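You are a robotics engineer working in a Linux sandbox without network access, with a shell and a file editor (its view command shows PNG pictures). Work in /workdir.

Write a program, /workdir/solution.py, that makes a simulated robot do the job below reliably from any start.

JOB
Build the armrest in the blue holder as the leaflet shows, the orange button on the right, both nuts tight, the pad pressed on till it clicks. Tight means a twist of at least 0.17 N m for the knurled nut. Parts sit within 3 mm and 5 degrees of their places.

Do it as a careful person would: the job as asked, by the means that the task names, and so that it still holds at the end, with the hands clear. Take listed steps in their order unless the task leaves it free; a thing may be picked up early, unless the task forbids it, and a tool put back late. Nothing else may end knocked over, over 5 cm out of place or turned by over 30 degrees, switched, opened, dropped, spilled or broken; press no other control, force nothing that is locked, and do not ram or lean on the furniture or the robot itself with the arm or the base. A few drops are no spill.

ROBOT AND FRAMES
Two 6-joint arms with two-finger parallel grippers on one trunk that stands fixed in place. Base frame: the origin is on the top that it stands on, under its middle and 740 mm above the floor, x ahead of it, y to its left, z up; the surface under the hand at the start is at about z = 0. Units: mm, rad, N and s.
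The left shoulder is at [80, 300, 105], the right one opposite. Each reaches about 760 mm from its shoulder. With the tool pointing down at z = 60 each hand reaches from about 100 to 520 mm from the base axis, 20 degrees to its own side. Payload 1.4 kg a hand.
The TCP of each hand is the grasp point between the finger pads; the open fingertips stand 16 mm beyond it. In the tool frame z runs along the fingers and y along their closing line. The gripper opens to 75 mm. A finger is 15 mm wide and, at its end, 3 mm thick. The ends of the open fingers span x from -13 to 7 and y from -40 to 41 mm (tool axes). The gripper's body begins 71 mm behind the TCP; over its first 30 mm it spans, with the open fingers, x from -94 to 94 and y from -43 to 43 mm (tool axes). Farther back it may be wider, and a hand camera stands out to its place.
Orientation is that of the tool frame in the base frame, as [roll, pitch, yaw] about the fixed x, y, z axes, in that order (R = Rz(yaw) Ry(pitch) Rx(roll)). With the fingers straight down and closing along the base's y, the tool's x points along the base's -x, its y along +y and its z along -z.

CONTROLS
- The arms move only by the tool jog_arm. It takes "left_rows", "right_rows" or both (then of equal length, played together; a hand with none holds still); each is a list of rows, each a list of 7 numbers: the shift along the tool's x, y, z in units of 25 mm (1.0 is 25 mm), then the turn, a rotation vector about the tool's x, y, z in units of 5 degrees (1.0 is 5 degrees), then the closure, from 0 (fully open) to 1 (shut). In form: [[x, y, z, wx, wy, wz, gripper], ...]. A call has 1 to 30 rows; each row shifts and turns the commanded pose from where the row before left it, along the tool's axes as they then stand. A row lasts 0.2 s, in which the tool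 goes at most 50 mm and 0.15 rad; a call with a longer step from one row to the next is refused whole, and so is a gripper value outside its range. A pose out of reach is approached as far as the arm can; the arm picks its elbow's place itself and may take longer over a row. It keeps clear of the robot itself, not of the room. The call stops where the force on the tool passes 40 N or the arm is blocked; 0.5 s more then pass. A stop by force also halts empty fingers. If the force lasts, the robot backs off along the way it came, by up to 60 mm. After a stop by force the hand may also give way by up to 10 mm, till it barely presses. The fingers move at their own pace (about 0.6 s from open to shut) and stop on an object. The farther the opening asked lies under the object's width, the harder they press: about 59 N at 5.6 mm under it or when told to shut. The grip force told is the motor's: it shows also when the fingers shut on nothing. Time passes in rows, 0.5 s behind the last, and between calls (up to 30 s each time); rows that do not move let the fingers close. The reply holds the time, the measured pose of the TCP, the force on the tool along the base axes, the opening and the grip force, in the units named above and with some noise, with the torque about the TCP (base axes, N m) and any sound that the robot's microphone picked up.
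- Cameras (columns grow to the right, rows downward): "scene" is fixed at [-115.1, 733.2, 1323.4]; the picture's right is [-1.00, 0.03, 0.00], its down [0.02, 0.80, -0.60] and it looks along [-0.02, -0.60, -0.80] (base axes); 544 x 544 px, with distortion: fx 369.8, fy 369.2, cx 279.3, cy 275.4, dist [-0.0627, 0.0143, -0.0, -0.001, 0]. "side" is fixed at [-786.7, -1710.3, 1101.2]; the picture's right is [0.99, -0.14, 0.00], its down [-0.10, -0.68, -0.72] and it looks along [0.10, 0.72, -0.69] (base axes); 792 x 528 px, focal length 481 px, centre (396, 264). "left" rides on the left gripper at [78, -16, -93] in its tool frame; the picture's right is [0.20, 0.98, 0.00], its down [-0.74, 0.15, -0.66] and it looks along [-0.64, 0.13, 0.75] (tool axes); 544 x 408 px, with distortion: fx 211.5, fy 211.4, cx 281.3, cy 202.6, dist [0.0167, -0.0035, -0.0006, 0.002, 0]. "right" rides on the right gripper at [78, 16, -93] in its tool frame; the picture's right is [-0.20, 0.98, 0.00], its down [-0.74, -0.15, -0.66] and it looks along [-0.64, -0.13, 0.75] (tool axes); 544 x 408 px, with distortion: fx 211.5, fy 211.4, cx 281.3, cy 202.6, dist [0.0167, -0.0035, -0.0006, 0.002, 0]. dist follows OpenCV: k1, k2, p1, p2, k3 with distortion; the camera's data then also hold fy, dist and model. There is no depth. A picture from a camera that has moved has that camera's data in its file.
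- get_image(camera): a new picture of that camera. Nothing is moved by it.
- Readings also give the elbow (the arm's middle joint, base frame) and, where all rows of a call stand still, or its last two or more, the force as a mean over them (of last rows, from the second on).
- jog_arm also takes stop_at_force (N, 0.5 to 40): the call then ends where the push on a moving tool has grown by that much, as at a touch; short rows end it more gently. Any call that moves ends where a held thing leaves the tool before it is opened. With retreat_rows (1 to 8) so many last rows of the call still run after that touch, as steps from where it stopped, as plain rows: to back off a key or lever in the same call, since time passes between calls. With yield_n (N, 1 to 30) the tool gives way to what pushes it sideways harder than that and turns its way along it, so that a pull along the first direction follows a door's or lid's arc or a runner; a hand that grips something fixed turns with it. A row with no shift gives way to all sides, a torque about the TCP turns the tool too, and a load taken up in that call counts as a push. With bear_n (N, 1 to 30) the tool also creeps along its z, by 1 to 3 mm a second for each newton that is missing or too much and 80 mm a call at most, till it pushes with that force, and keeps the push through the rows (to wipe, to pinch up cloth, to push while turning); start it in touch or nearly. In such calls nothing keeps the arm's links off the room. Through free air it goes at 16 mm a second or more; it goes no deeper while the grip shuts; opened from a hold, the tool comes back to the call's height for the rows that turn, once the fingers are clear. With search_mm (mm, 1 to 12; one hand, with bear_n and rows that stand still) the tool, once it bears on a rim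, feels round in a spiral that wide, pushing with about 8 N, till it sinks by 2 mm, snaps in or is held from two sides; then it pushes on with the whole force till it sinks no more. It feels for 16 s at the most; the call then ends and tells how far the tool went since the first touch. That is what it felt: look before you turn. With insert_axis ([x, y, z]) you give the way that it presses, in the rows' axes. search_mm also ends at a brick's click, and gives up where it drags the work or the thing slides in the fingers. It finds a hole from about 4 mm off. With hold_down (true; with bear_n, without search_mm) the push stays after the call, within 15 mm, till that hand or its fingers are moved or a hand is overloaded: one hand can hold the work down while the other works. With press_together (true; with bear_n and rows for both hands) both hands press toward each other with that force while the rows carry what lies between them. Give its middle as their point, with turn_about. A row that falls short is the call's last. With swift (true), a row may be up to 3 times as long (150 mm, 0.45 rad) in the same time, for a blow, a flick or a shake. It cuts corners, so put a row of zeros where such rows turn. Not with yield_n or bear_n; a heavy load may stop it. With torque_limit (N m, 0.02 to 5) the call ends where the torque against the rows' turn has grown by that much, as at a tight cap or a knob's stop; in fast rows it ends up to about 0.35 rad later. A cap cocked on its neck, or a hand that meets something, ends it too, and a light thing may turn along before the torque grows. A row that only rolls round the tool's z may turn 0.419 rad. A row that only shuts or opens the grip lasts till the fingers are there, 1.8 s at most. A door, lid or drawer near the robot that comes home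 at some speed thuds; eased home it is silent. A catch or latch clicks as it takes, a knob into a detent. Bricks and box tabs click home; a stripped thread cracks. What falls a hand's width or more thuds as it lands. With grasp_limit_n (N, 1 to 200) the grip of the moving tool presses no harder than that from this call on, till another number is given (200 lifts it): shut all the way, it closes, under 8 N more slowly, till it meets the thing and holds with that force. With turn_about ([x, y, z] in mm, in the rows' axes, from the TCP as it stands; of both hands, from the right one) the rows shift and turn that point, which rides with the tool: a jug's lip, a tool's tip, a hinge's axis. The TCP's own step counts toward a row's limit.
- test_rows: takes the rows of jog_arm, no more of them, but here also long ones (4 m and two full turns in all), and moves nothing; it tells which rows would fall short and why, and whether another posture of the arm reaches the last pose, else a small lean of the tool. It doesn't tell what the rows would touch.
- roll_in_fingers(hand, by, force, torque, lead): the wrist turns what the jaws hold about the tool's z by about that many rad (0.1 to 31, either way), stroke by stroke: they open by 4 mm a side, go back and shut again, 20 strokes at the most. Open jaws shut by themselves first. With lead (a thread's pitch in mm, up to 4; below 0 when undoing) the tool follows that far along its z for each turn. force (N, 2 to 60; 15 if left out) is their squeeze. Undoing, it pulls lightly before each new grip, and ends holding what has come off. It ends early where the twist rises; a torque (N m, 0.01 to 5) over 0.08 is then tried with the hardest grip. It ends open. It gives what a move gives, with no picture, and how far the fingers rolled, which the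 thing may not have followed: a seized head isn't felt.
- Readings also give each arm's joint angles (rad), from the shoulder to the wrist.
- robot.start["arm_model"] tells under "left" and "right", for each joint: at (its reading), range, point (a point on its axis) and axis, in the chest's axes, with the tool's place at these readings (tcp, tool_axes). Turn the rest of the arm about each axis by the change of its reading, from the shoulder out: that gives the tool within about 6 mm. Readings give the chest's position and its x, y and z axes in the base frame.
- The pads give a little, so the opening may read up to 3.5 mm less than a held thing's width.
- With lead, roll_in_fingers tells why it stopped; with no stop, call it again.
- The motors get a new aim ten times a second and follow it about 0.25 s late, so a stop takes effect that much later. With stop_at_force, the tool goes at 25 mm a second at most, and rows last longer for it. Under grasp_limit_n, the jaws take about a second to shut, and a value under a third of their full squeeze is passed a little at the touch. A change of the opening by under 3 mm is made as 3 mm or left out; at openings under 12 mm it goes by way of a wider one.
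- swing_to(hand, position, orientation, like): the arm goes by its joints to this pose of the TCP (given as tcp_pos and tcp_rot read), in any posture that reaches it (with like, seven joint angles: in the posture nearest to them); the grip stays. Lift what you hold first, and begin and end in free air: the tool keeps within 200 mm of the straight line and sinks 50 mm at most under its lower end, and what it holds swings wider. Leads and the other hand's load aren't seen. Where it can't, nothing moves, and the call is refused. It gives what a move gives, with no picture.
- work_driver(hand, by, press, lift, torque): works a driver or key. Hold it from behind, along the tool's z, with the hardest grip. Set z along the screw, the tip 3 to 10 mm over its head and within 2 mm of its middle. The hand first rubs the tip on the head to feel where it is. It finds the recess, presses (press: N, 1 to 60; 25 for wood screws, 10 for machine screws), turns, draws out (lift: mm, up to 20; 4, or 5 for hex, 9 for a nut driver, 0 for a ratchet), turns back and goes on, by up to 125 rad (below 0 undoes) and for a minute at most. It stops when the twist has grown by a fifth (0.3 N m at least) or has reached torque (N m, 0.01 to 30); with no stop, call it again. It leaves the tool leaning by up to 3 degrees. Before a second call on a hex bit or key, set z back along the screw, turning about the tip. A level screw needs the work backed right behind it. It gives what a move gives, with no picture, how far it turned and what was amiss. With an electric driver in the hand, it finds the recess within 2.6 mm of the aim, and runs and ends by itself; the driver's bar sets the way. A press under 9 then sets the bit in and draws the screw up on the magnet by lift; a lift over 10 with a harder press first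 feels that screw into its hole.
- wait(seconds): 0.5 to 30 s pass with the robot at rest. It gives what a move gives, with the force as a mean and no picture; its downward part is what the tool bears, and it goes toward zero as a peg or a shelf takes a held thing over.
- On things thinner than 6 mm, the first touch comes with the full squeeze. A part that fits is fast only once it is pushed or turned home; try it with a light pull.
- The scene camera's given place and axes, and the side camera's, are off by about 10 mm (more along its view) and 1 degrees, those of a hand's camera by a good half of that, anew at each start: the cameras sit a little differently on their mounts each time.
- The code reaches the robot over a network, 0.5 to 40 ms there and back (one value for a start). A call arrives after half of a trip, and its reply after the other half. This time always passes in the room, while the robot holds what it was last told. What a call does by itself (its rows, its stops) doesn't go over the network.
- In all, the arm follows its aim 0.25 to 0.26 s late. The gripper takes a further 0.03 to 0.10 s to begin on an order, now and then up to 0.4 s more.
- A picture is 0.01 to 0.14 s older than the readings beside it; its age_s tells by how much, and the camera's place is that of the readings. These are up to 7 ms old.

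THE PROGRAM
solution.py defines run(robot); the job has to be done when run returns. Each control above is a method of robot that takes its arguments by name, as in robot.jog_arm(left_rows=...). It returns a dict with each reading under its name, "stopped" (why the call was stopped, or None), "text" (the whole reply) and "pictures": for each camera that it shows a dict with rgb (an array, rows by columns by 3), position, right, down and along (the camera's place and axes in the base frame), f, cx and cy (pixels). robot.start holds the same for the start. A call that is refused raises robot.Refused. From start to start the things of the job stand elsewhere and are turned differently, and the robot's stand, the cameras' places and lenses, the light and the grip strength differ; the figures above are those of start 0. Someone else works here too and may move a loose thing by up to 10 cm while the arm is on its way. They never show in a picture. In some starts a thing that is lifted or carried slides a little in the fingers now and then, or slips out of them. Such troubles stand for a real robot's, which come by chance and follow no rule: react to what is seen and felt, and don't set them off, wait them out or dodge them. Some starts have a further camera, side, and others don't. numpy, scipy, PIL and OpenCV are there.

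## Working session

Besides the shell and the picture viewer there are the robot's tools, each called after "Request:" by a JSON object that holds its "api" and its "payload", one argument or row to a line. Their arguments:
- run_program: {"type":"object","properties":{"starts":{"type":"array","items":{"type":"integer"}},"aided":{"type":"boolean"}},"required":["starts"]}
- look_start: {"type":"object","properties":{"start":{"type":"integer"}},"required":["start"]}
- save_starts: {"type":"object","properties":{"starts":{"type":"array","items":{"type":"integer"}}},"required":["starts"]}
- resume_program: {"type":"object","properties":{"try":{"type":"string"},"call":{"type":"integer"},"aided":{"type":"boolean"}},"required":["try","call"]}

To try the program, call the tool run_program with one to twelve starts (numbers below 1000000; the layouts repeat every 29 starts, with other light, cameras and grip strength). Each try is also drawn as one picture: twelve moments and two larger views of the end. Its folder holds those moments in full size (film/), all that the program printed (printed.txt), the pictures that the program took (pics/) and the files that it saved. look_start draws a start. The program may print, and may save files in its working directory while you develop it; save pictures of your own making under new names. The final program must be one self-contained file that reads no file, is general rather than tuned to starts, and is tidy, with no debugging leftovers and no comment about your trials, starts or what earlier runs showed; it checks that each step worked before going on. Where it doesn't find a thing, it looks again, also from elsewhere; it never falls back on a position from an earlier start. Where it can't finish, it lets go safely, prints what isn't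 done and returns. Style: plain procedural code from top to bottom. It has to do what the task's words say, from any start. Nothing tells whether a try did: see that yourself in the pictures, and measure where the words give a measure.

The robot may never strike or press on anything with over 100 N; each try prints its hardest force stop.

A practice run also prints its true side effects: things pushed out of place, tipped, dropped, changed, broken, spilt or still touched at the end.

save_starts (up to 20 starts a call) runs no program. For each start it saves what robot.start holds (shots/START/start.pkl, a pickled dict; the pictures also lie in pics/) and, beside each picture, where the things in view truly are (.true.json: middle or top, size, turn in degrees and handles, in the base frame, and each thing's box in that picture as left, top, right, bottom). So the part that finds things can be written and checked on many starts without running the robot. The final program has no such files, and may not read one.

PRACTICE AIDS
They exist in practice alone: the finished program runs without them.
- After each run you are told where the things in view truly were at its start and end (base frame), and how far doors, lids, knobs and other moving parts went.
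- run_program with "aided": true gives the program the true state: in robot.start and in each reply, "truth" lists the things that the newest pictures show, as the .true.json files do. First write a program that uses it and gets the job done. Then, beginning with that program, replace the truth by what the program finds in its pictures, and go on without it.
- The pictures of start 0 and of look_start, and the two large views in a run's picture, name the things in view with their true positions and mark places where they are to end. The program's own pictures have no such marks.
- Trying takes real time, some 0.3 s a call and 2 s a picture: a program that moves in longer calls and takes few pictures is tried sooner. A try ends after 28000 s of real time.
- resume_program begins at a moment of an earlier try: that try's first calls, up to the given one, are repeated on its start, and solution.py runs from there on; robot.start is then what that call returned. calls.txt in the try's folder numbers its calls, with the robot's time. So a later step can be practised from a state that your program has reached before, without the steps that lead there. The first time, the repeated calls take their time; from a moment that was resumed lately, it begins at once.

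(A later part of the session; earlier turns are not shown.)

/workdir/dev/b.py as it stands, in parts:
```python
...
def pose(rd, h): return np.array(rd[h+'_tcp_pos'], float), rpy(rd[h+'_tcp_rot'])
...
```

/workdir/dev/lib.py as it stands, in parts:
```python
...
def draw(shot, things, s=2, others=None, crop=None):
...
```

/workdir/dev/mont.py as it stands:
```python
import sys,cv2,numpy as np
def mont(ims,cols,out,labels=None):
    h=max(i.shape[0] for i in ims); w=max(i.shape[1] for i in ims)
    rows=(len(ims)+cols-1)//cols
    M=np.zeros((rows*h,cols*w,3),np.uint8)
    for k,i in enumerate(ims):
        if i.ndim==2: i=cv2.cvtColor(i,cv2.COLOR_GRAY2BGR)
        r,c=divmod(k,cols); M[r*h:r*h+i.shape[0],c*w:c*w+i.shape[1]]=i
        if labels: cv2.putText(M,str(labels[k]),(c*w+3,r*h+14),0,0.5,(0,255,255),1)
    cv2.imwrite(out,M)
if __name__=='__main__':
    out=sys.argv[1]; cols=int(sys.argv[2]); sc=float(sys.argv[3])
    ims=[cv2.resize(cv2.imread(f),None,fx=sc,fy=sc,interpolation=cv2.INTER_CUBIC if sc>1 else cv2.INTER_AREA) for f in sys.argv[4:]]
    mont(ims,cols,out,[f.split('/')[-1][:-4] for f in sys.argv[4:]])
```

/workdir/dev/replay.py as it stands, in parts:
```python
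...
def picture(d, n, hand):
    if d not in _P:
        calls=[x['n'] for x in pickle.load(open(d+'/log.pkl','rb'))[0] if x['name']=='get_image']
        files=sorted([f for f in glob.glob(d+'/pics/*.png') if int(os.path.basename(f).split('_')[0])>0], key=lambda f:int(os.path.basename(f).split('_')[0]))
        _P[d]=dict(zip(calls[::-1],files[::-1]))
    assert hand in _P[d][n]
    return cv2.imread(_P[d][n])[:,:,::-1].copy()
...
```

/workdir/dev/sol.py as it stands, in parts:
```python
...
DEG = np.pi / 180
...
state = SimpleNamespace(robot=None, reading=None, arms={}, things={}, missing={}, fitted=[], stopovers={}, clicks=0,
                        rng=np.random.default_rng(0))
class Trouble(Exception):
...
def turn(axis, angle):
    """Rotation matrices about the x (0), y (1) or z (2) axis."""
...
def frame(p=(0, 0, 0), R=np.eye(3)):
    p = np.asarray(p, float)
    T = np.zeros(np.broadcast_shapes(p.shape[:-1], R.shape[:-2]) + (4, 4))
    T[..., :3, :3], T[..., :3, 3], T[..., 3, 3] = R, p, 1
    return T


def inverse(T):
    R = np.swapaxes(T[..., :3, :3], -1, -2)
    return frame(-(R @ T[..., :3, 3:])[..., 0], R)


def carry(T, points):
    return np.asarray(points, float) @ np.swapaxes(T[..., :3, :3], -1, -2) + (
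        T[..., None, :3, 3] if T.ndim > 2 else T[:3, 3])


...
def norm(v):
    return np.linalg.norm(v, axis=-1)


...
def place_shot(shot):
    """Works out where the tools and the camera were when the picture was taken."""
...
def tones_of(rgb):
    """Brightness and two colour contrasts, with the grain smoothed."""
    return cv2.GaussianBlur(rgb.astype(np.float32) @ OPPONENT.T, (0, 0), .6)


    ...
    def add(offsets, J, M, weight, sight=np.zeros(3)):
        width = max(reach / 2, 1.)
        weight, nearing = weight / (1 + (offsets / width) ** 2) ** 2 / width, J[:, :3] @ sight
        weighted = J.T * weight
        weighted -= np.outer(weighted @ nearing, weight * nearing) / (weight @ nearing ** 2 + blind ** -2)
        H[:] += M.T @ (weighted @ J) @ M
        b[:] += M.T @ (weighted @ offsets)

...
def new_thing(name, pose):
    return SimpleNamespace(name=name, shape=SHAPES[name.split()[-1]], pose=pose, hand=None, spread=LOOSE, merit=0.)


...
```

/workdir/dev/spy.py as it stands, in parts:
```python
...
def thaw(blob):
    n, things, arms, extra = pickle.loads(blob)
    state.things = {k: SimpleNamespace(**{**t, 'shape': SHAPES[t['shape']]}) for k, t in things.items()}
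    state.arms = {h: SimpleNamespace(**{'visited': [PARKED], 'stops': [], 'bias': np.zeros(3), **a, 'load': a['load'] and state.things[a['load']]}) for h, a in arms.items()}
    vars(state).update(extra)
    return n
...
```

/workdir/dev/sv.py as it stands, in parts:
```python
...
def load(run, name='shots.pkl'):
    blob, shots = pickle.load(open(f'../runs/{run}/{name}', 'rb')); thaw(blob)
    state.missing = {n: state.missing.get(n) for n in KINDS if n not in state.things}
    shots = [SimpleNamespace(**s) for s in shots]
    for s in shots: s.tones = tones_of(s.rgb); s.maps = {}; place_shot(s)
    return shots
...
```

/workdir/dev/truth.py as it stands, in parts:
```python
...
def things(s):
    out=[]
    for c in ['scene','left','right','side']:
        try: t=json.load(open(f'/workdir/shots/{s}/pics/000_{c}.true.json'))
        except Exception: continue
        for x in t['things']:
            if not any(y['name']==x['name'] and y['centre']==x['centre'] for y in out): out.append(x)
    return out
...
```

```bash
cd /workdir/dev && export OPENBLAS_NUM_THREADS=1 && cat ../src/f_find.py; ls ../runs/049_start170/find_* | head -30; sed -n 1,40p lib.py
```

```text
# ---------------------------------------------------------------- finding things

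CELL, STEP, WHOLE_TABLE = 3., 4, ((-30, 760), (-640, 640))
ON_TABLE, LOOSE = (1.5, 1.5, 1, .3, .3, 2), (2, 2, 2, 8, 8, 8)


def table_points(shot, level=0.):
    """Where the lines of sight through a coarse grid of pixels come down to the table, or to that level above it."""
    grid = np.mgrid[0:FREE_ROWS:STEP, 0:shot.size[1]:STEP][::-1].transpose(1, 2, 0) + (STEP - 1) / 2
    flat = cv2.undistortPoints(grid.reshape(-1, 1, 2), shot.lens, shot.dist)[:, 0]
    rays = np.c_[flat, np.ones(len(flat))] @ shot.pose[:3, :3].T
    lengths = np.maximum(shot.pose[2, 3] - level - 1, 0) / np.maximum(-rays[:, 2:], .05)
    return (shot.pose[:3, 3] + rays * lengths).reshape(*grid.shape[:2], 3)


def colours_of(shot):
    """Each pixel's colour, as compared with the table's in the same picture."""
    if "colours" not in shot.maps:
        colours = np.log(cv2.GaussianBlur(shot.rgb[:FREE_ROWS].astype(np.float32), (0, 0), .6) + 12) @ OPPONENT.T
        points, table = table_points(shot), np.array([4.85, .12, .22])
        near = colours[::STEP, ::STEP][norm(points[..., :2] - (300, 0)) < 650]
        for width in (.08, .05, .03, .03):
            weights = np.exp(-(((near - table) / (.4, width / 2, width)) ** 2).sum(1) / 2)
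            table = (weights @ near + 5 * table) / (weights.sum() + 5)
        shot.maps["colours"] = colours - table.astype(np.float32)
    return shot.maps["colours"]


def likeness(shot, kind, level):
    """Two maps: how likely each pixel shows that kind of thing, and whether nothing known hides that level there."""
    own, table = (np.exp(-(((colours_of(shot) - np.float32(mean)) / np.float32(spread)) ** 2).sum(-1) / 2) / np.prod(spread) ** .5
                  for mean, spread in (COLOURS[kind], COLOURS["table"]))
    likely = own / (own + table + .04 / np.prod(COLOURS[kind][1]) ** .5)
    if level and SHAPES[kind].coiled:  # its colour tells it from the table alone
        likely = busy_map(shot, True)[:FREE_ROWS]
    points = table_points(shot, level)
    clear = unhidden(shot, points.reshape(-1, 3), [thing for thing in state.things.values() if not thing.shape.deck])
    clear = cv2.resize(clear.reshape(points.shape[:2]).astype(np.float32), None, fx=STEP, fy=STEP)[:FREE_ROWS]
    clear = cv2.erode(clear, np.ones((7, 7), np.uint8))
    return np.dstack([clear * likely, clear]).astype(np.float32)


def presence(views, points):
    """For rows of points, the share of the views in which they have the colour that is sought."""
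    total = np.zeros(points.shape[:-1] + (2,))
    for shot, maps in views:
        pixels, seen = project(shot, points)
        total += sample(maps, pixels) * (seen * (400 / np.maximum(norm(points - shot.pose[:3, 3]), 250)) ** 2)[..., None]
    return total[..., 0] / (total[..., 1] + .7)


def probes(shape, rest):
    """Points just inside the edges of the resting shape, and points just outside them."""
    shell = max(shape.reach / 6, 5)
    edges = state.rng.choice(len(shape.at), 6000, p=shape.length / shape.length.sum())
    points = shape.at[edges] + state.rng.normal(size=(6000, 3)) * shell * .6
    outside, heights = depth(shape.pieces, points), carry(rest, points)[:, 2]
    inner, outer = outside < -.5, (outside > shell / 3) & (heights > -1)
    if shape.shiny:  # its upright faces mirror the table
        inner &= depth(shape.pieces, points + 4 * rest[2, :3]) > 0
        outer &= abs(heights - np.median(heights[inner])) < shell
    return points[inner][:50], points[outer][:70]


def floor_under(points, *but):
    """The points straight below these on the table, or on the shelf or the fitted part that is there."""
    floor = points * (1, 1, 0)
    for shelf in standing(*but):
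        top = shelf.shape.deck or shelf.name in state.fitted and FLAT_TOPS.get(shelf.name)
        if top:
            level = shelf.pose[2, 3] + top
            inside = depth(shelf.shape.pieces, carry(inverse(shelf.pose), points * (1, 1, 0) + (level - 3) * UP)) < 0
            floor[..., 2] = np.maximum(floor[..., 2], level * (inside & (points[..., 2] > level - 25)))
    return floor


def seeds(views, inner, outer, region, level):
    """The places and headings in the region (x and y spans) at which the inner points, and not the outer, show the colour."""
    height, radius = np.percentile(inner[:, 2], 40), int(norm(np.vstack([inner, outer])[:, :2]).max() / CELL) + 2
    grid = floor_under(np.stack(np.meshgrid(*[np.arange(*span, CELL) for span in region], level, indexing="ij"), -1)[:, :, 0])
    free = (room_to(standing() + FOOT_PLATES, grid + UP * max(height, 5), 0.) > 3) & (norm(grid[..., :2]) > 62)
    found = presence(views, grid + UP * height).astype(np.float32)
    turns, scores = turn(2, np.linspace(0, 2 * np.pi, 2 * radius, endpoint=False)), []
    for R in turns:
        pattern = np.zeros((2 * radius + 1,) * 2, np.float32)
        for points, weight in ((inner, 1), (outer, -.8)):
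            np.add.at(pattern, tuple(((points @ R[:2].T / CELL).round().astype(int) + radius).T), weight / len(points))
        scores.append(cv2.filter2D(found, -1, cv2.GaussianBlur(pattern, (0, 0), .8), borderType=cv2.BORDER_CONSTANT))
    best = np.max(scores, 0) * free
    peaks = np.argwhere((best == cv2.dilate(best, np.ones((radius + 3,) * 2, np.uint8))) & (best > best.max() * .4))
    peaks = tuple(peaks[np.argsort(-best[tuple(peaks.T)])[:6]].T)
    return frame(grid[peaks], turns[np.array([score[peaks] for score in scores]).argmax(0)])


def new_thing(name, pose):
    return SimpleNamespace(name=name, shape=SHAPES[name.split()[-1]], pose=pose, hand=None, spread=LOOSE, merit=0.)


def half_turned(shape, pose):
    return pose @ frame(shape.middle, turn(2, np.pi)) @ frame(-shape.middle)


def candidates(views, name, region, level, rest):
    """The likely poses of the named thing in the region, resting that way, as things with a merit."""
    shape, found = SHAPES[KINDS[name]], []
    inner, outer = probes(shape, rest)
    for seed in seeds(views, carry(rest, inner), carry(rest, outer), region, level):
        near = [view for view in views if project(view[0], carry(seed @ rest, inner))[1].mean() > .4]
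        near = sorted(near, key=lambda view: norm((view[0].pose - seed)[:3, 3]))[:10]
        shots = [shot for shot, _ in near]

        def contrast(poses):
            return presence(near, carry(poses, inner)).mean(1) - .8 * presence(near, carry(poses, outer)).mean(1)

        pose, colour = evolve(seed @ frame(R=turn(2, np.arange(50) * np.pi / 25)) @ rest, shape.middle,
                              (shape.reach / 4, shape.reach / 4, 3, 0, 0, 25), [contrast] * 3)
        if colour < .2 or np.median(room_to(standing(), carry(pose, inner), 0., -np.inf)) < 1:
            continue
        if found and colour < .6 * max(thing.colour for thing in found):
            continue
        for flip in range(1 + (shape.spins == 1)):
            thing = new_thing(name, half_turned(shape, pose) if flip else pose)
            comb(shots[:7], thing, (2 + shape.reach / 8, 2 + shape.reach / 8, 2.5, .3, .3, 9))
            fit(shots, [thing], [(5, 5, 4, 1, 1, 6)], reaches=(4, 3), drift=(.01, .01))
            settle(shots, thing)
            sunk = room_to(standing(), carry(thing.pose, inner), 0., -np.inf).min() < -2
            thing.merit = thing.support * colour * (1 if rest[2, 2] == 1 else .85) * (.3 if sunk else 1)
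            thing.colour = colour
            found.append(thing)
    return found


def stand(thing):
    """Stands the thing on what is under it, if it is near one of its ways to rest."""
    shape = thing.shape
    rest = shape.rests[rest_like(shape, thing.pose)]
    floor, lowest = floor_under(carry(thing.pose, shape.middle), thing), carry(thing.pose, shape.corners)[:, 2].min()
    thing.spread = LOOSE
    if lean_of(shape, rest) @ lean_of(shape, thing.pose) > np.cos(14 * DEG) and abs(lowest - floor[2]) < 9:
        likes = spun(shape, thing.pose)[:, :3, :3] @ rest[:3, :3].T
        R = likes[likes[:, 2, 2].argmax()]
        thing.pose, thing.spread = frame(floor, turn(2, heading(R))) @ rest, ON_TABLE


def adjust(shots, thing):
    """Fits a resting thing, and the cameras' places, to the pictures and notes how well they support it."""
    stand(thing)
    close = [shot for shot in shots if norm(carry(thing.pose, thing.shape.middle) - shot.pose[:3, 3]) < 220]
    for shot in close:
        align(shot, [thing])
    fit(shots, [thing], [np.multiply(thing.spread, (2, 2, 1.5, 1, 1, 2))], reaches=(4, 3, 2, 2),
        drift=(.5 + 1.5 * len(close) / max(len(shots), 1), .1))
    thing.support = support(shots, thing)[0]


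def settle(shots, thing):
    """Adjusts the thing and puts the cameras back where they were."""
    drifts = [(stance, stance.drift) for shot in shots for stance in shot.stances.values()]
    adjust(shots, thing)
    for stance, drift in drifts:
        stance.drift = drift
    for shot in shots:
        place_shot(shot)


def lean_of(shape, pose):
    """Which way is up in the shape's axes, as far as it matters for a shape that looks the same when spun."""
    up = pose[2, :3]
    return up if shape.spins == 1 else np.r_[abs(up[:2]), up[2]] if shape.spins == 2 else np.r_[norm(up[:2]), up[2]]


def rest_like(shape, pose):
    """The number of that way to rest which is nearest to the pose."""
    return np.argmax([lean_of(shape, rest) @ lean_of(shape, pose) for rest in shape.rests])


def remember(thing):
    state.things[thing.name] = thing
    state.missing.pop(thing.name, None)


def forget(thing, places):
    """Counts the thing as missing; it is likely to be near those places."""
    del state.things[thing.name]
    state.missing[thing.name] = np.array(places)


def find(shots, name, region=WHOLE_TABLE, level=0., least=.45, sure=.67):
    """Seeks a missing thing in the pictures: upright, then in its other ways to rest, then upright again, until it is sure."""
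    views, shape, found = [(shot, likeness(shot, KINDS[name], level)) for shot in shots], SHAPES[KINDS[name]], []
    for rest in shape.rests + shape.leans + shape.rests[:1] * (1 if shape.rests[1:] else 3):
        found = sorted(found + candidates(views, name, region, level, rest), key=lambda thing: -thing.merit)
        if found and found[0].support > sure and found[0].merit > .35 * sure:
            break
    report(name, found)
    least *= .65 if level and shape.coiled else 1
    if found and found[0].support > least and found[0].merit > .32 * least:
        remember(found[0])
    return name in state.things


def crossings(ties):
    """The points in space at which the rays to common features meet."""
    points = [np.zeros((0, 3))]
    for first, second, a, b in ties:
        meet = abs(ray_misses(first, second, a, b)[0]) < 1
        a, b, base = a @ first.pose[:3, :3].T, b @ second.pose[:3, :3].T, second.pose[:3, 3] - first.pose[:3, 3]
        normal = np.cross(a, b)
        length = (np.cross(base, b) * normal).sum(1) / (normal ** 2).sum(1)
        points.append((first.pose[:3, 3] + a * length[:, None])[meet & (norm(normal) > .15) & (length > 0) & (length < 900)])
    return np.vstack(points)


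def find_leaflet(shots, ties):
    """Finds the leaning sheet that most of the common features lie on."""
    points = crossings(ties)
    points = points[(points[:, 2] > 15) & (points[:, 2] < 265)]
    axes = turn(2, np.arange(-90, 91) * DEG)
    ahead, aside, up = np.moveaxis(points @ axes, -1, 0)
    front = ahead - up * 158 / 265
    votes = np.array([np.convolve(np.histogram(row, 400, (200, 1000))[0], np.ones(4), "same") for row in front])
    if votes.max() < 40:
        return
    best, step = np.unravel_index(votes.argmax(), votes.shape)
    middle = np.percentile(aside[best][abs(front[best] - 200 - 2 * step) < 5], (1, 99)).mean()
    leaflet = new_thing("leaflet", frame(axes[best] @ (200 + 2 * step + 96, middle, 0), axes[best]))
    comb(shots, leaflet, (22, 22, 3, .3, .3, .7))
    settle(shots, leaflet)
    remember(leaflet)
../runs/049_start170/find_235_but.pkl
../runs/049_start170/find_259_but.pkl
../runs/049_start170/find_296_spr.pkl
../runs/049_start170/find_374_cov.pkl
../runs/049_start170/find_398_cov.pkl
../runs/049_start170/find_450_fir.pkl
../runs/049_start170/find_612_sec.pkl
../runs/049_start170/find_640_sec.pkl
../runs/049_start170/find_867_pad.pkl
../runs/049_start170/find_873_pad.pkl
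../runs/049_start170/find_889_pad.pkl
../runs/049_start170/find_895_pad.pkl
import pickle, time
LOG = []
ERR0 = {'left': np.r_[np.array([1.67, .39, -.05, -2.55, .54, -.88]) * DEG, USUAL_ERRORS[6:18], -4.37, -.46, -6.56, np.array([.07, -.15, .22]) * DEG, -3.42, -.78, 2.03, -.06 * DEG, -.78 * DEG, 0],
        'right': np.r_[np.array([-2.04, .04, .25, 2.27, -2.17, -.28]) * DEG, USUAL_ERRORS[6:18], -3.95, -2.48, 2.3, np.array([-.2, -.41, -.03]) * DEG, 1.92, -1.98, -2.8, -.12 * DEG, -.59 * DEG, 0]}
TRUE0 = inverse(frame((.3, -1.63, 0), turn(2, 1.406 * DEG)))
NAMES = {'arm bracket': 'bracket', 'guide sleeve': 'sleeve', 'arm column': 'column', 'height button': 'button', 'button spring': 'spring', 'head cover': 'cover',
         'knurled nut': 'nut', 'arm pad': 'pad', 'column stand': 'stand', 'fittings board': 'board', 'leaflet': 'leaflet'}
np.set_printoptions(precision=2, suppress=True, linewidth=170)
def truth_things(truth):
    out = {}
    if isinstance(truth, dict): truth = truth['things']
    for t in truth:
        k = NAMES[t['name']]; sh = SHAPES[k]
        R = turn(2, (t['yaw'] + (90 if k == 'bracket' else 0)) * DEG)
        name = k if k != 'nut' or 'nut' not in out else 'nut2'
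        out[name] = SimpleNamespace(name=name, shape=sh, pose=frame(np.array(t['centre']) - R @ sh.middle, R), hand=None)
    return out
def dump(): pickle.dump(LOG, open('log.pkl', 'wb'))
def load_shots(L):
    """shots from a log of pictures with readings"""
    out = []; rb = state.robot
    for x in L:
        if x['kind'] != 'pic': continue
        note(x['rd'])
        for h in HANDS: state.arms[h].way = x['way'][h]
        state.robot = SimpleNamespace(get_image=lambda camera: {'pictures': {camera: x['pic']}})
        out.append(take(x['c'])); out[-1].what = x.get('what')
    state.robot = rb
    return out
def draw(shot, things, s=2, others=None, crop=None):
    im = cv2.resize((255 * (shot.rgb[:FREE_ROWS + 10, :, ::-1] / 255.) ** .8).astype(np.uint8), None, fx=s, fy=s, interpolation=cv2.INTER_CUBIC)
    for t in things:
        idx, o = visible_edges(shot, t)
        if not len(idx): continue
        m = match_edges(shot, t, idx, 2)
        for p, off, bel in zip(m.pixels, m.offset, m.belief):
            col = (0, 255, 0) if abs(off) < .7 and bel > .4 else (255, 120, 0) if bel <= .4 else (0, 0, 255)
            cv2.circle(im, tuple(((p + .5) * s * 16 - 8).round().astype(int)), 14, col, -1, cv2.LINE_AA, 4)
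    if crop is not None:
        c = (project(shot, crop[0][None])[0][0] + .5) * s
```

```bash
cd /workdir/dev && export OPENBLAS_NUM_THREADS=1 && cat > t10.py <<'E'
import sys
A=sys.argv; sys.argv=['x']; __name__='m'; exec(open('replay.py').read())
blob, shots = pickle.load(open('../runs/049_start170/find_895_pad.pkl','rb')); thaw(blob)
shots=[SimpleNamespace(**s) for s in shots]
for s in shots: s.tones=tones_of(s.rgb); s.maps={}; place_shot(s)
t=new_thing('pad', frame((181.4,-102.2,0),turn(2,91*DEG)))
ims=[draw(s,[],s=1.75) for s in shots]
best=[]
for d in sorted(glob.glob('../runs/049_*')+glob.glob('../runs/048_*')):
    LOG,F=pickle.load(open(d+'/log.pkl','rb'))
    for rec in F:
        if rec['things'][:1]==['cover'] and len(rec['things'])>1:
            thaw(rec['state']); c=state.things['cover']
            for s in pickle.loads(rec['shots']):
                if c.hand and s['hand']!=c.hand:
                    e=carry(inverse(s['stances'][c.hand].pose@c.pose), s['pose'][:3,3]); best.append((e[2]/norm(e),d,rec['n'],s['hand']))
best.sort(); seen=set()
for e,d,n,h in best:
    if d not in seen and len(seen)<3: seen.add(d); print(e,d,n); ims.append(cv2.resize(picture(d,n,h)[:285,:,::-1],None,fx=1.75,fy=1.75))
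mont(ims,2,'../view/a.png',list(range(9)))
E
python t10.py
```

```text
-0.29820410098472333 ../runs/048_start174 405
-0.2709891453277423 ../runs/049_start172 424
-0.18980594569546094 ../runs/048_start173 390
```

View /workdir/view/a.png

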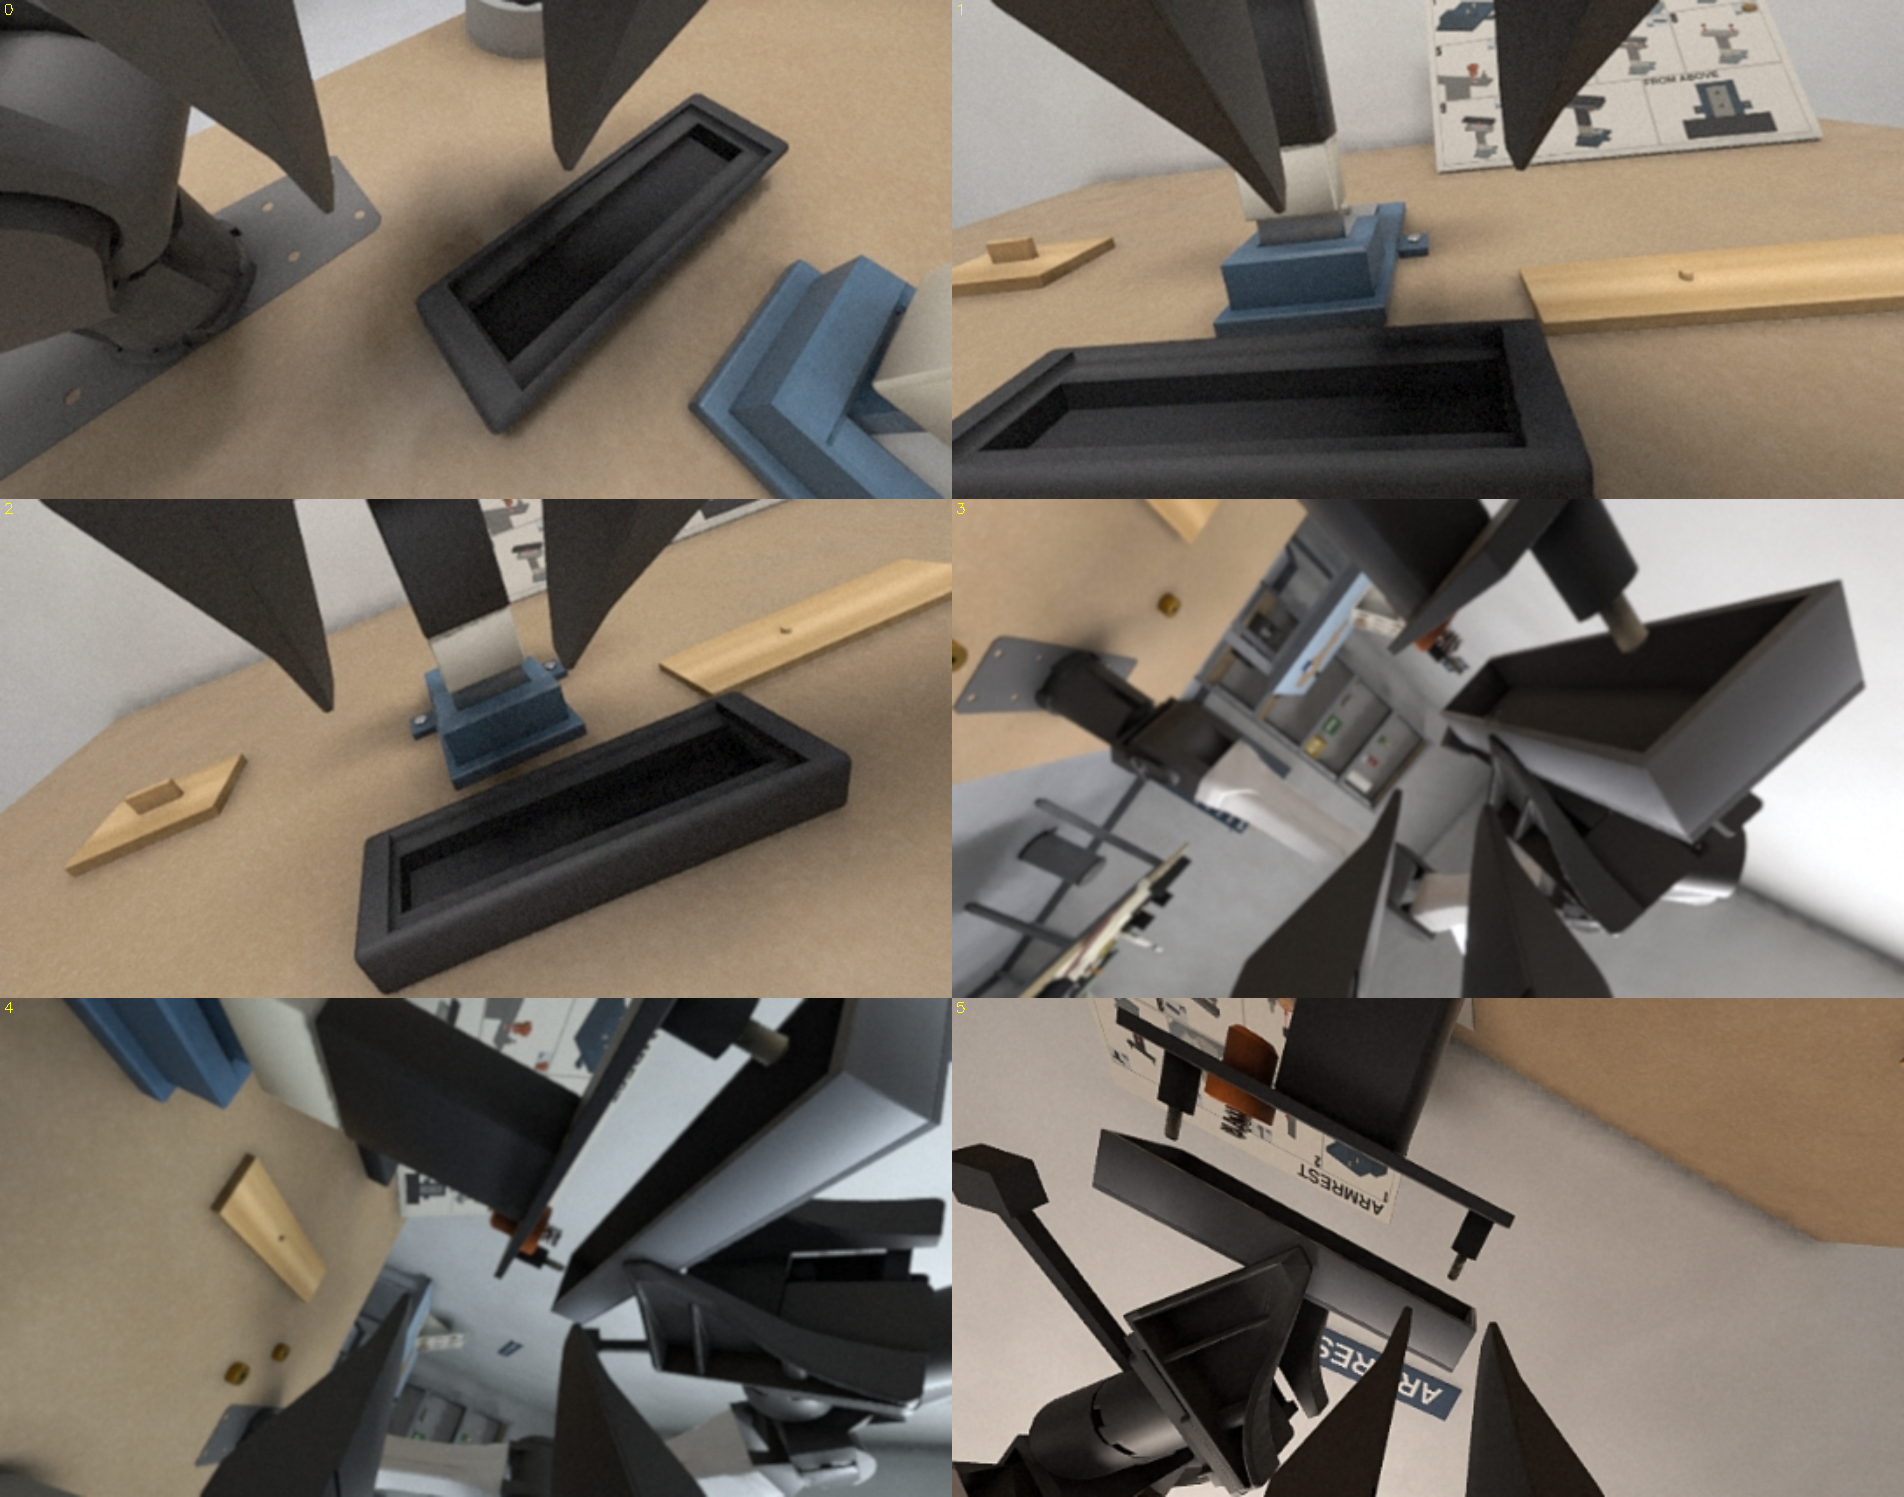

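```bash
cd /workdir/runs && grep -c "checkpoint cover_held" 0[34]*/log.txt | grep -v ":0" | wc -l; grep -H -A3 "slipped out" 0[34]*/log.txt | grep -v Trouble | cut -c1-190 | head -90
```

```text
40
031_start120/log.txt:Trying again: the bracket has slipped out of the fingers.
031_start120/log.txt-  bracket    88  | [157 212  61] y-84 t90 c0.49 s0.75 m0.31 | [157 212  60] y-85 t90L c0.49 s0.42 m0.18 | [166 192  82] y106 t0 c0.44 s0.25 m0.11
031_start120/log.txt-   SHORT 116 out of reach, approached as far as the arm can: row 14 (row 14: the arm would meet the robot's body; short by 9.0 mm and 0.017 rad)
031_start120/log.txt-  bracket    92  | [155 211  61] y11 t90 c0.46 s0.48 m0.19 | [159 213  62] y-77 t90L c0.46 s0.42 m0.16 | [130 319  25] y-91 t90 c0.38 s0.33 m0.11
--
032_start139/log.txt:Trying again: the pad has slipped out of the fingers.
032_start139/log.txt-  pad        171  | [ 450 -237   16] y84 t0 c0.70 s0.93 m0.65
032_start139/log.txt-  inspect pad right 3 [ 449.65 -236.     15.69] 0 False 0.94
032_start139/log.txt-move pad right 4.4 58.0 None [-0.71  0.   -0.71]
--
041_start152/log.txt:Trying again: the column has slipped out of the fingers.
041_start152/log.txt-  column     205  | [565 351  18] y98 t86 c0.57 s0.74 m0.36 | [565 351  18] y-82 t86 c0.57 s0.72 m0.35 | [512 351  68] y-81 t0 c0.34 s0.25 m0.09
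041_start152/log.txt-  inspect column left 3 [564.95 350.77  18.44] 86 False 0.72
041_start152/log.txt-  holes [0.44 0.1 ]
--
041_start152/log.txt:Trying again: the column has slipped out of the fingers.
041_start152/log.txt-  column     233  | [296 246  18] y-24 t86 c0.57 s0.75 m0.37 | [296 246  18] y156 t86 c0.57 s0.73 m0.35 | [307 246  67] y-84 t0 c0.30 s0.15 m0.04
041_start152/log.txt-  inspect column left 3 [295.57 246.03  17.97] 86 False 0.76
041_start152/log.txt-  holes [0.61 0.29]
--
044_start158/log.txt:Trying again: the column has slipped out of the fingers.
044_start158/log.txt-  column     180  | [563 463  19] y-40 t86 c0.50 s0.90 m0.38 | [563 463  19] y140 t86 c0.50 s0.85 m0.36 | [535 425  67] y127 t0 c0.30 s0.24 m0.07
044_start158/log.txt-  inspect column left 3 [562.55 463.27  18.11] 86 False 0.82
044_start158/log.txt-  holes [0.73 0.15]
--
044_start158/log.txt:Trying again: the first nut has slipped out of the fingers.
044_start158/log.txt-  first nut  292  | [ 119 -110   13] y-50 t0 c0.50 s0.88 m0.44 | [187 -56  14] y-91 t0 c0.30 s0.52 m0.05
044_start158/log.txt-  first nut  294  | [ 120 -109   13] y-139 t0 c0.59 s0.87 m0.51 | [ 120 -110   19] y22 t90 c0.51 s0.48 m0.21 | [ 122 -112   13] y-129 t34L c0.57 s0.52 m0.08
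044_start158/log.txt-  inspect first nut right 3 [ 119.97 -109.29   12.87] 0 False 0.87
--
044_start158/log.txt:Trying again: the pad has slipped out of the fingers.
044_start158/log.txt-  pad        328  | [ 428 -119   16] y85 t0 c0.65 s0.94 m0.61
044_start158/log.txt-  inspect pad right 3 [ 427.82 -120.     15.84] 0 False 0.94
044_start158/log.txt-move pad right 9.1 58.0 [ 297.86 -251.72    0.  ] [ 0.34  0.   -0.94]
--
045_start166/log.txt:Trying again: the bracket has slipped out of the fingers.
045_start166/log.txt-  bracket    112  | [160  -2  83] y-35 t0 c0.60 s0.82 m0.49 | [165  -5  82] y145 t0 c0.60 s0.45 m0.27
045_start166/log.txt-  inspect bracket left 3 [159.98  -1.6   82.82] 0 False 0.85
045_start166/log.txt-move bracket left 5.5 6.0 None [-0.87  0.   -0.5 ]
--
045_start169/log.txt:Trying again: the sleeve has slipped out of the fingers.
045_start169/log.txt-  sleeve     138  | [197 -84  12] y115 t90 c0.48 s0.75 m0.30 | [204 -82  20] y115 t0 c0.46 s0.33 m0.15
045_start169/log.txt-  inspect sleeve right 3 [197.56 -84.13  12.1 ] 90 False 0.77
045_start169/log.txt-move sleeve right 47.5 54.0 [ 491.94 -301.59   12.  ] [-0.98  0.    0.17]
--
048_start171/log.txt:Trying again: the pad has slipped out of the fingers.
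048_start171/log.txt-  pad        270  | [ 422 -108   15] y-88 t0 c0.72 s0.90 m0.65
048_start171/log.txt-  inspect pad right 3 [ 422.1  -108.04   15.42] 0 False 0.93
048_start171/log.txt-move pad right 4.7 58.0 None [-0.64  0.   -0.77]
--
048_start172/log.txt:Trying again: the column has slipped out of the fingers.
048_start172/log.txt-  column     114  | [157  24  67] y-52 t0 c0.45 s0.77 m0.35 | [157  24  67] y128 t0 c0.45 s0.70 m0.32
048_start172/log.txt-  inspect column left 3 [156.62  23.65  67.11] 0 False 0.78
048_start172/log.txt-  holes [0.83 0.02]
--
048_start173/log.txt:Trying again: the pad has slipped out of the fingers.
048_start173/log.txt-  pad        251  | [ 411 -364   16] y71 t0 c0.65 s0.89 m0.58
048_start173/log.txt-  inspect pad right 3 [ 411.09 -363.32   15.98] 0 False 0.96
048_start173/log.txt-move pad right 8.2 58.0 [142.56 -65.09   0.  ] [ 0.09  0.   -1.  ]
--
049_start120/log.txt:Trying again: the column has slipped out of the fingers.
049_start120/log.txt-  column     156  | [574  35  66] y57 t0 c0.53 s0.70 m0.37 | [574  35  67] y-123 t0 c0.53 s0.68 m0.36
049_start120/log.txt-  inspect column left 3 [574.71  35.2   66.84] 0 False 0.83
049_start120/log.txt-  holes [0.86 0.02]
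```

```bash
cd /workdir && wc -l src/*.py && cat src/k_job.py
```

```text
   167 src/a_geo.py
    85 src/b_shapes.py
    68 src/c_parts.py
   345 src/d_arm.py
   357 src/e_see.py
   231 src/f_find.py
   148 src/g_plan.py
    61 src/h_steer.py
   188 src/h_z_look.py
   378 src/i_handle.py
    86 src/j_nuts.py
   211 src/k_job.py
  2325 total


# ---------------------------------------------------------------- pressing a part home

FINGERTIP, PRESS_OPENING = np.array([5., 0., 15.6]), 8.


def press(thing, point, forces):
    """Presses down on a point of the thing with the fingertips, ever harder until it clicks; returns whether it did."""
    leans, yaws = (angles.ravel() * DEG for angles in np.meshgrid((25, 32, 40, 50, 60), np.arange(0, 360, 10)))
    R = pointing(yaws, leans)
    tools = frame(carry(thing.pose, point) - R @ FINGERTIP, R)
    costs = np.array([awkwardness(hand, tools, ((0, 4), (0, 16)), PRESS_OPENING, standing(thing)) + leans for hand in HANDS])
    if not np.isfinite(costs.min()):
        raise Trouble(f"no hand can press on the {thing.name}")
    side, best = np.unravel_index(costs.argmin(), costs.shape)
    hand, tool, clicks = HANDS[side], tools[best], state.clicks
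    park(OTHER[hand])
    set_fingers(hand, PRESS_OPENING)
    travel(hand, solve_joints(hand, shifted(tool, UP * 15)))
    steer(hand, shifted(tool, UP * 3), GRIP_TOLERANCE)
    low, tip, pushing = motor_angles(hand, solve_joints(hand, shifted(tool, UP * -2))), carry(tool, FINGERTIP), 0
    for force in (0, *forces):
        stopped = drive(hand, np.array([low] * 3), free=False, forces=np.linspace(-UP * pushing, -UP * force, 4)[1:], at=tip)
        pushing = 0 if stopped else force
        print("  press", force, state.reading[hand + "_ft_force"], gap(tool, state.arms[hand].pose)[:3], state.clicks - clicks)
        if stopped or state.clicks > clicks:
            break
    if pushing:
        drive(hand, np.array([low] * 4), free=False, forces=np.linspace(-UP * pushing, 0, 5)[1:], at=tip)
    glide(hand, gap(state.arms[hand].pose, shifted(tool, UP * 15)))
    return state.clicks > clicks


# ---------------------------------------------------------------- the job

def step(name, base, place, turned, entry, play, stop, ahead=0):
    """A part's seat on its base. The two meet entry mm above the seat, with that much play; the hand lets go at stop.

    Where the base is open to the front, the part enters it that far ahead.
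    """
    return SimpleNamespace(name=name, base=base, seat=frame(place, turn(2, turned * DEG)), entry=entry, play=play, stop=stop,
                           ahead=ahead)


STEPS = {step.name: step for step in (
    step("bracket", "holder", (0, 0, 11.7), 0, entry=31, play=1.1, stop=0, ahead=1.5),
    step("sleeve", "bracket", (0, 0, 48), -90, entry=117, play=1., stop=28),
    step("column", "bracket", (0, 0, 88), -90, entry=77, play=1., stop=41),
    step("button", "column", (BUTTON_X, 0, 79), 0, entry=22, play=1.5, stop=13),
    step("spring", "button", (0, 0, 30), 0, entry=7.2, play=1., stop=1.5),
    step("cover", "column", (0, 0, 97.7), 0, entry=37.3, play=.9, stop=1),
    step("first nut", "column", (STUD_X, 0, 130), 0, entry=5, play=.7, stop=0),
    step("second nut", "column", (-STUD_X, 0, 130), 0, entry=5, play=.7, stop=0),
    step("pad", "cover", (0, 0, 21.6), 0, entry=16.7, play=1., stop=-.5))}


def seat_of(name):
    """Where the part is to go."""
    step = STEPS[name]
    return (seat_of(step.base) if step.base in STEPS and step.base not in state.fitted else state.things[step.base].pose) @ step.seat


def approach_of(name):
    """Where the hand lets go of a part, and from how far above it comes."""
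    step = STEPS[name]
    return shifted(seat_of(name), UP * step.stop), step.entry + 12 - step.stop


def scene_at(name):
    """The other things as they will stand when this part's turn comes."""
    due = [earlier for earlier in list(STEPS)[:list(STEPS).index(name)] if earlier not in state.fitted]
    return [new_thing(thing.name, seat_of(thing.name)) if thing.name in due else thing for thing in standing(state.things[name])]


def take_up(name, aside):
    """Picks a loose part up; returns the hand if the grip suits the seat, or else sets the part down elsewhere."""
    thing = state.things[name]
    move = plan_move(thing, *approach_of(name), scene_at(name) if aside else [])
    print("move", name, move.hand, round(move.cost, 1), move.width, None if move.goal is None else move.goal[:3, 3], move.hold[2, :3])
    pick_up(thing, move)
    if move.goal is None:
        return move.hand
    return set_on_table(move.hand, move.goal)


def risk_of(thing, things):
    """The cost of the easiest grip on a loose part, where it stands or at its seat, whichever is worse."""
    choices, (goal, rise) = grips(thing.shape), approach_of(thing.name)
    return max(hold_costs(thing.shape, choices, thing.pose, things).min(), seat_costs(thing.shape, choices, goal, things, rise).min())


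def in_the_way(name):
    """The name of a loose part that has to be moved first, since it hinders this one or would be shut in later."""
    thing = state.things[name]
    loose = [other for other in standing(thing) if other.name in STEPS and other.name not in state.fitted]
    path = shifted(seat_of(name), UP * np.linspace(0, STEPS[name].entry + 12, 4)[:, None])
    hindered = risk_of(thing, standing(thing)) > RISKY
    for other in loose:
        choices = grips(other.shape)
        now, later = (hold_costs(other.shape, choices, other.pose, things).min() for things in (standing(other), scene_at(other.name)))
        if np.isfinite(now) and (room_to([other], carry(path, thing.shape.outline), 0., -np.inf).min() < 12 or later > now + RISKY
                                 or hindered and risk_of(thing, standing(thing, other)) < RISKY):
            return other.name
    return None


def pin_is_covered(shots):
    """Whether the button's pin looks much paler than its head, as it does with the spring round it."""
    button, redness = state.things["button"], []
    for points in (circle(0, 0, 34.5, 3), circle(0, 0, 27, 25)):
        views = [(shot, *project(shot, carry(button.pose, points))) for shot in shots]
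        redness.append(np.median(np.concatenate([sample(colours_of(shot), pixels[None])[0, seen, 1] for shot, pixels, seen in views])))
    print("  pin", redness)
    return redness[0] < .6 * redness[1]


def is_seated(step, released):
    """Looks whether a part that was let go of in that pose has come to rest on its seat."""
    base, seats = state.things[step.base], spun(SHAPES[KINDS[step.name]], seat_of(step.name))
    seat = inverse(base.pose) @ seats[(seats[:, :3, 0] @ released[:3, 0]).argmax()]
    thing = new_thing(step.name, base.pose @ seat)
    remember(thing)
    for hand in (None, *sorted(HANDS, key=lambda hand: norm(base.pose[:3, 3] - FOOT[hand]))):
        thing.pose = base.pose @ seat
        shots = look_over(hand, carry(thing.pose, thing.shape.outline), (120, 220), 3, thing) if hand else [take(h) for h in HANDS]
        fit_at_assembly(shots, thing, (2, 2, 4, 1, 1, 1), fresh=True)
        off, (shown, length) = gap(base.pose @ step.seat, thing.pose)[:3], support(shots, thing)
        print("  seated", step.name, off, np.array((shown, length)))
        if length > 3 * thing.shape.reach and norm(off) < 3 and (pin_is_covered(shots) if thing.shape.coiled else shown > .52):
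            thing.pose = base.pose @ seat
            return True
    forget(thing, [thing.pose[:3, 3]])
    return False


def fit_part(step):
    """Puts a part on its seat; after a mishap it is put down or sought, and taken anew."""
    for _ in range(24):
        hand = None
        for name in list(state.missing):
            seek(name)
        try:
            inspect(step.name)
            obstacle = in_the_way(step.name)
            if obstacle:
                inspect(obstacle)
            hand = take_up(obstacle or step.name, aside=bool(obstacle))
            if hand:
                thing = state.arms[hand].load
                checkpoint(step.name + "_held")
                guide_on(hand, step)
        except Trouble as trouble:
            print(f"Trying again: {trouble}.")
            empty_hands()
        if hand and norm((thing.pose - seat_of(step.name))[:2, 3]) < 25 and is_seated(step, thing.pose):
            return state.fitted.append(step.name)
    raise Trouble(f"the {step.name} could not be fitted")


def empty_hands():
    """Puts down whatever a hand holds."""
    for hand in HANDS * 4:
        try:
            if state.arms[hand].load:
                put_down(hand)
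        except Trouble as trouble:
            print(f"Trying again: {trouble}.")
    if any(arm.load for arm in state.arms.values()):
        raise Trouble("a part cannot be put down")


def press_pad():
    """Presses the pad, in the middle and at its ends, until it clicks; if it does not, it is put on anew."""
    for tries_left in (2, 1, 0):
        for x in (0, 60, -60, 0):
            try:
                if press(state.things["pad"], (x, 0, 31), (12, 19, 25, 30, 35, 40)):
                    return
            except Trouble as trouble:
                print(f"Trying again: {trouble}.")
        if tries_left:
            state.fitted.remove("pad")
            fit_part(STEPS["pad"])
    raise Trouble("the pad does not click")


def withdraw():
    """Puts down whatever is still held and takes both arms out of the way."""
    for action, *arguments in [(empty_hands,)] + [(park, hand) for hand in HANDS * 2]:
        try:
            action(*arguments)
        except Trouble as trouble:
            print(f"While withdrawing: {trouble}.")


def run(robot):
    connect(robot)
    to_do = list(STEPS)
    try:
        survey()
        for step in STEPS.values():
            fit_part(step)
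            if KINDS[step.name] == "nut":
                tighten(state.things[step.name])
            if step.name == "pad":
                press_pad()
            to_do.remove(step.name)
    except Trouble as trouble:
        print(f"Stopped because {trouble}. Not done: {', '.join(to_do)}.")
    withdraw()
```

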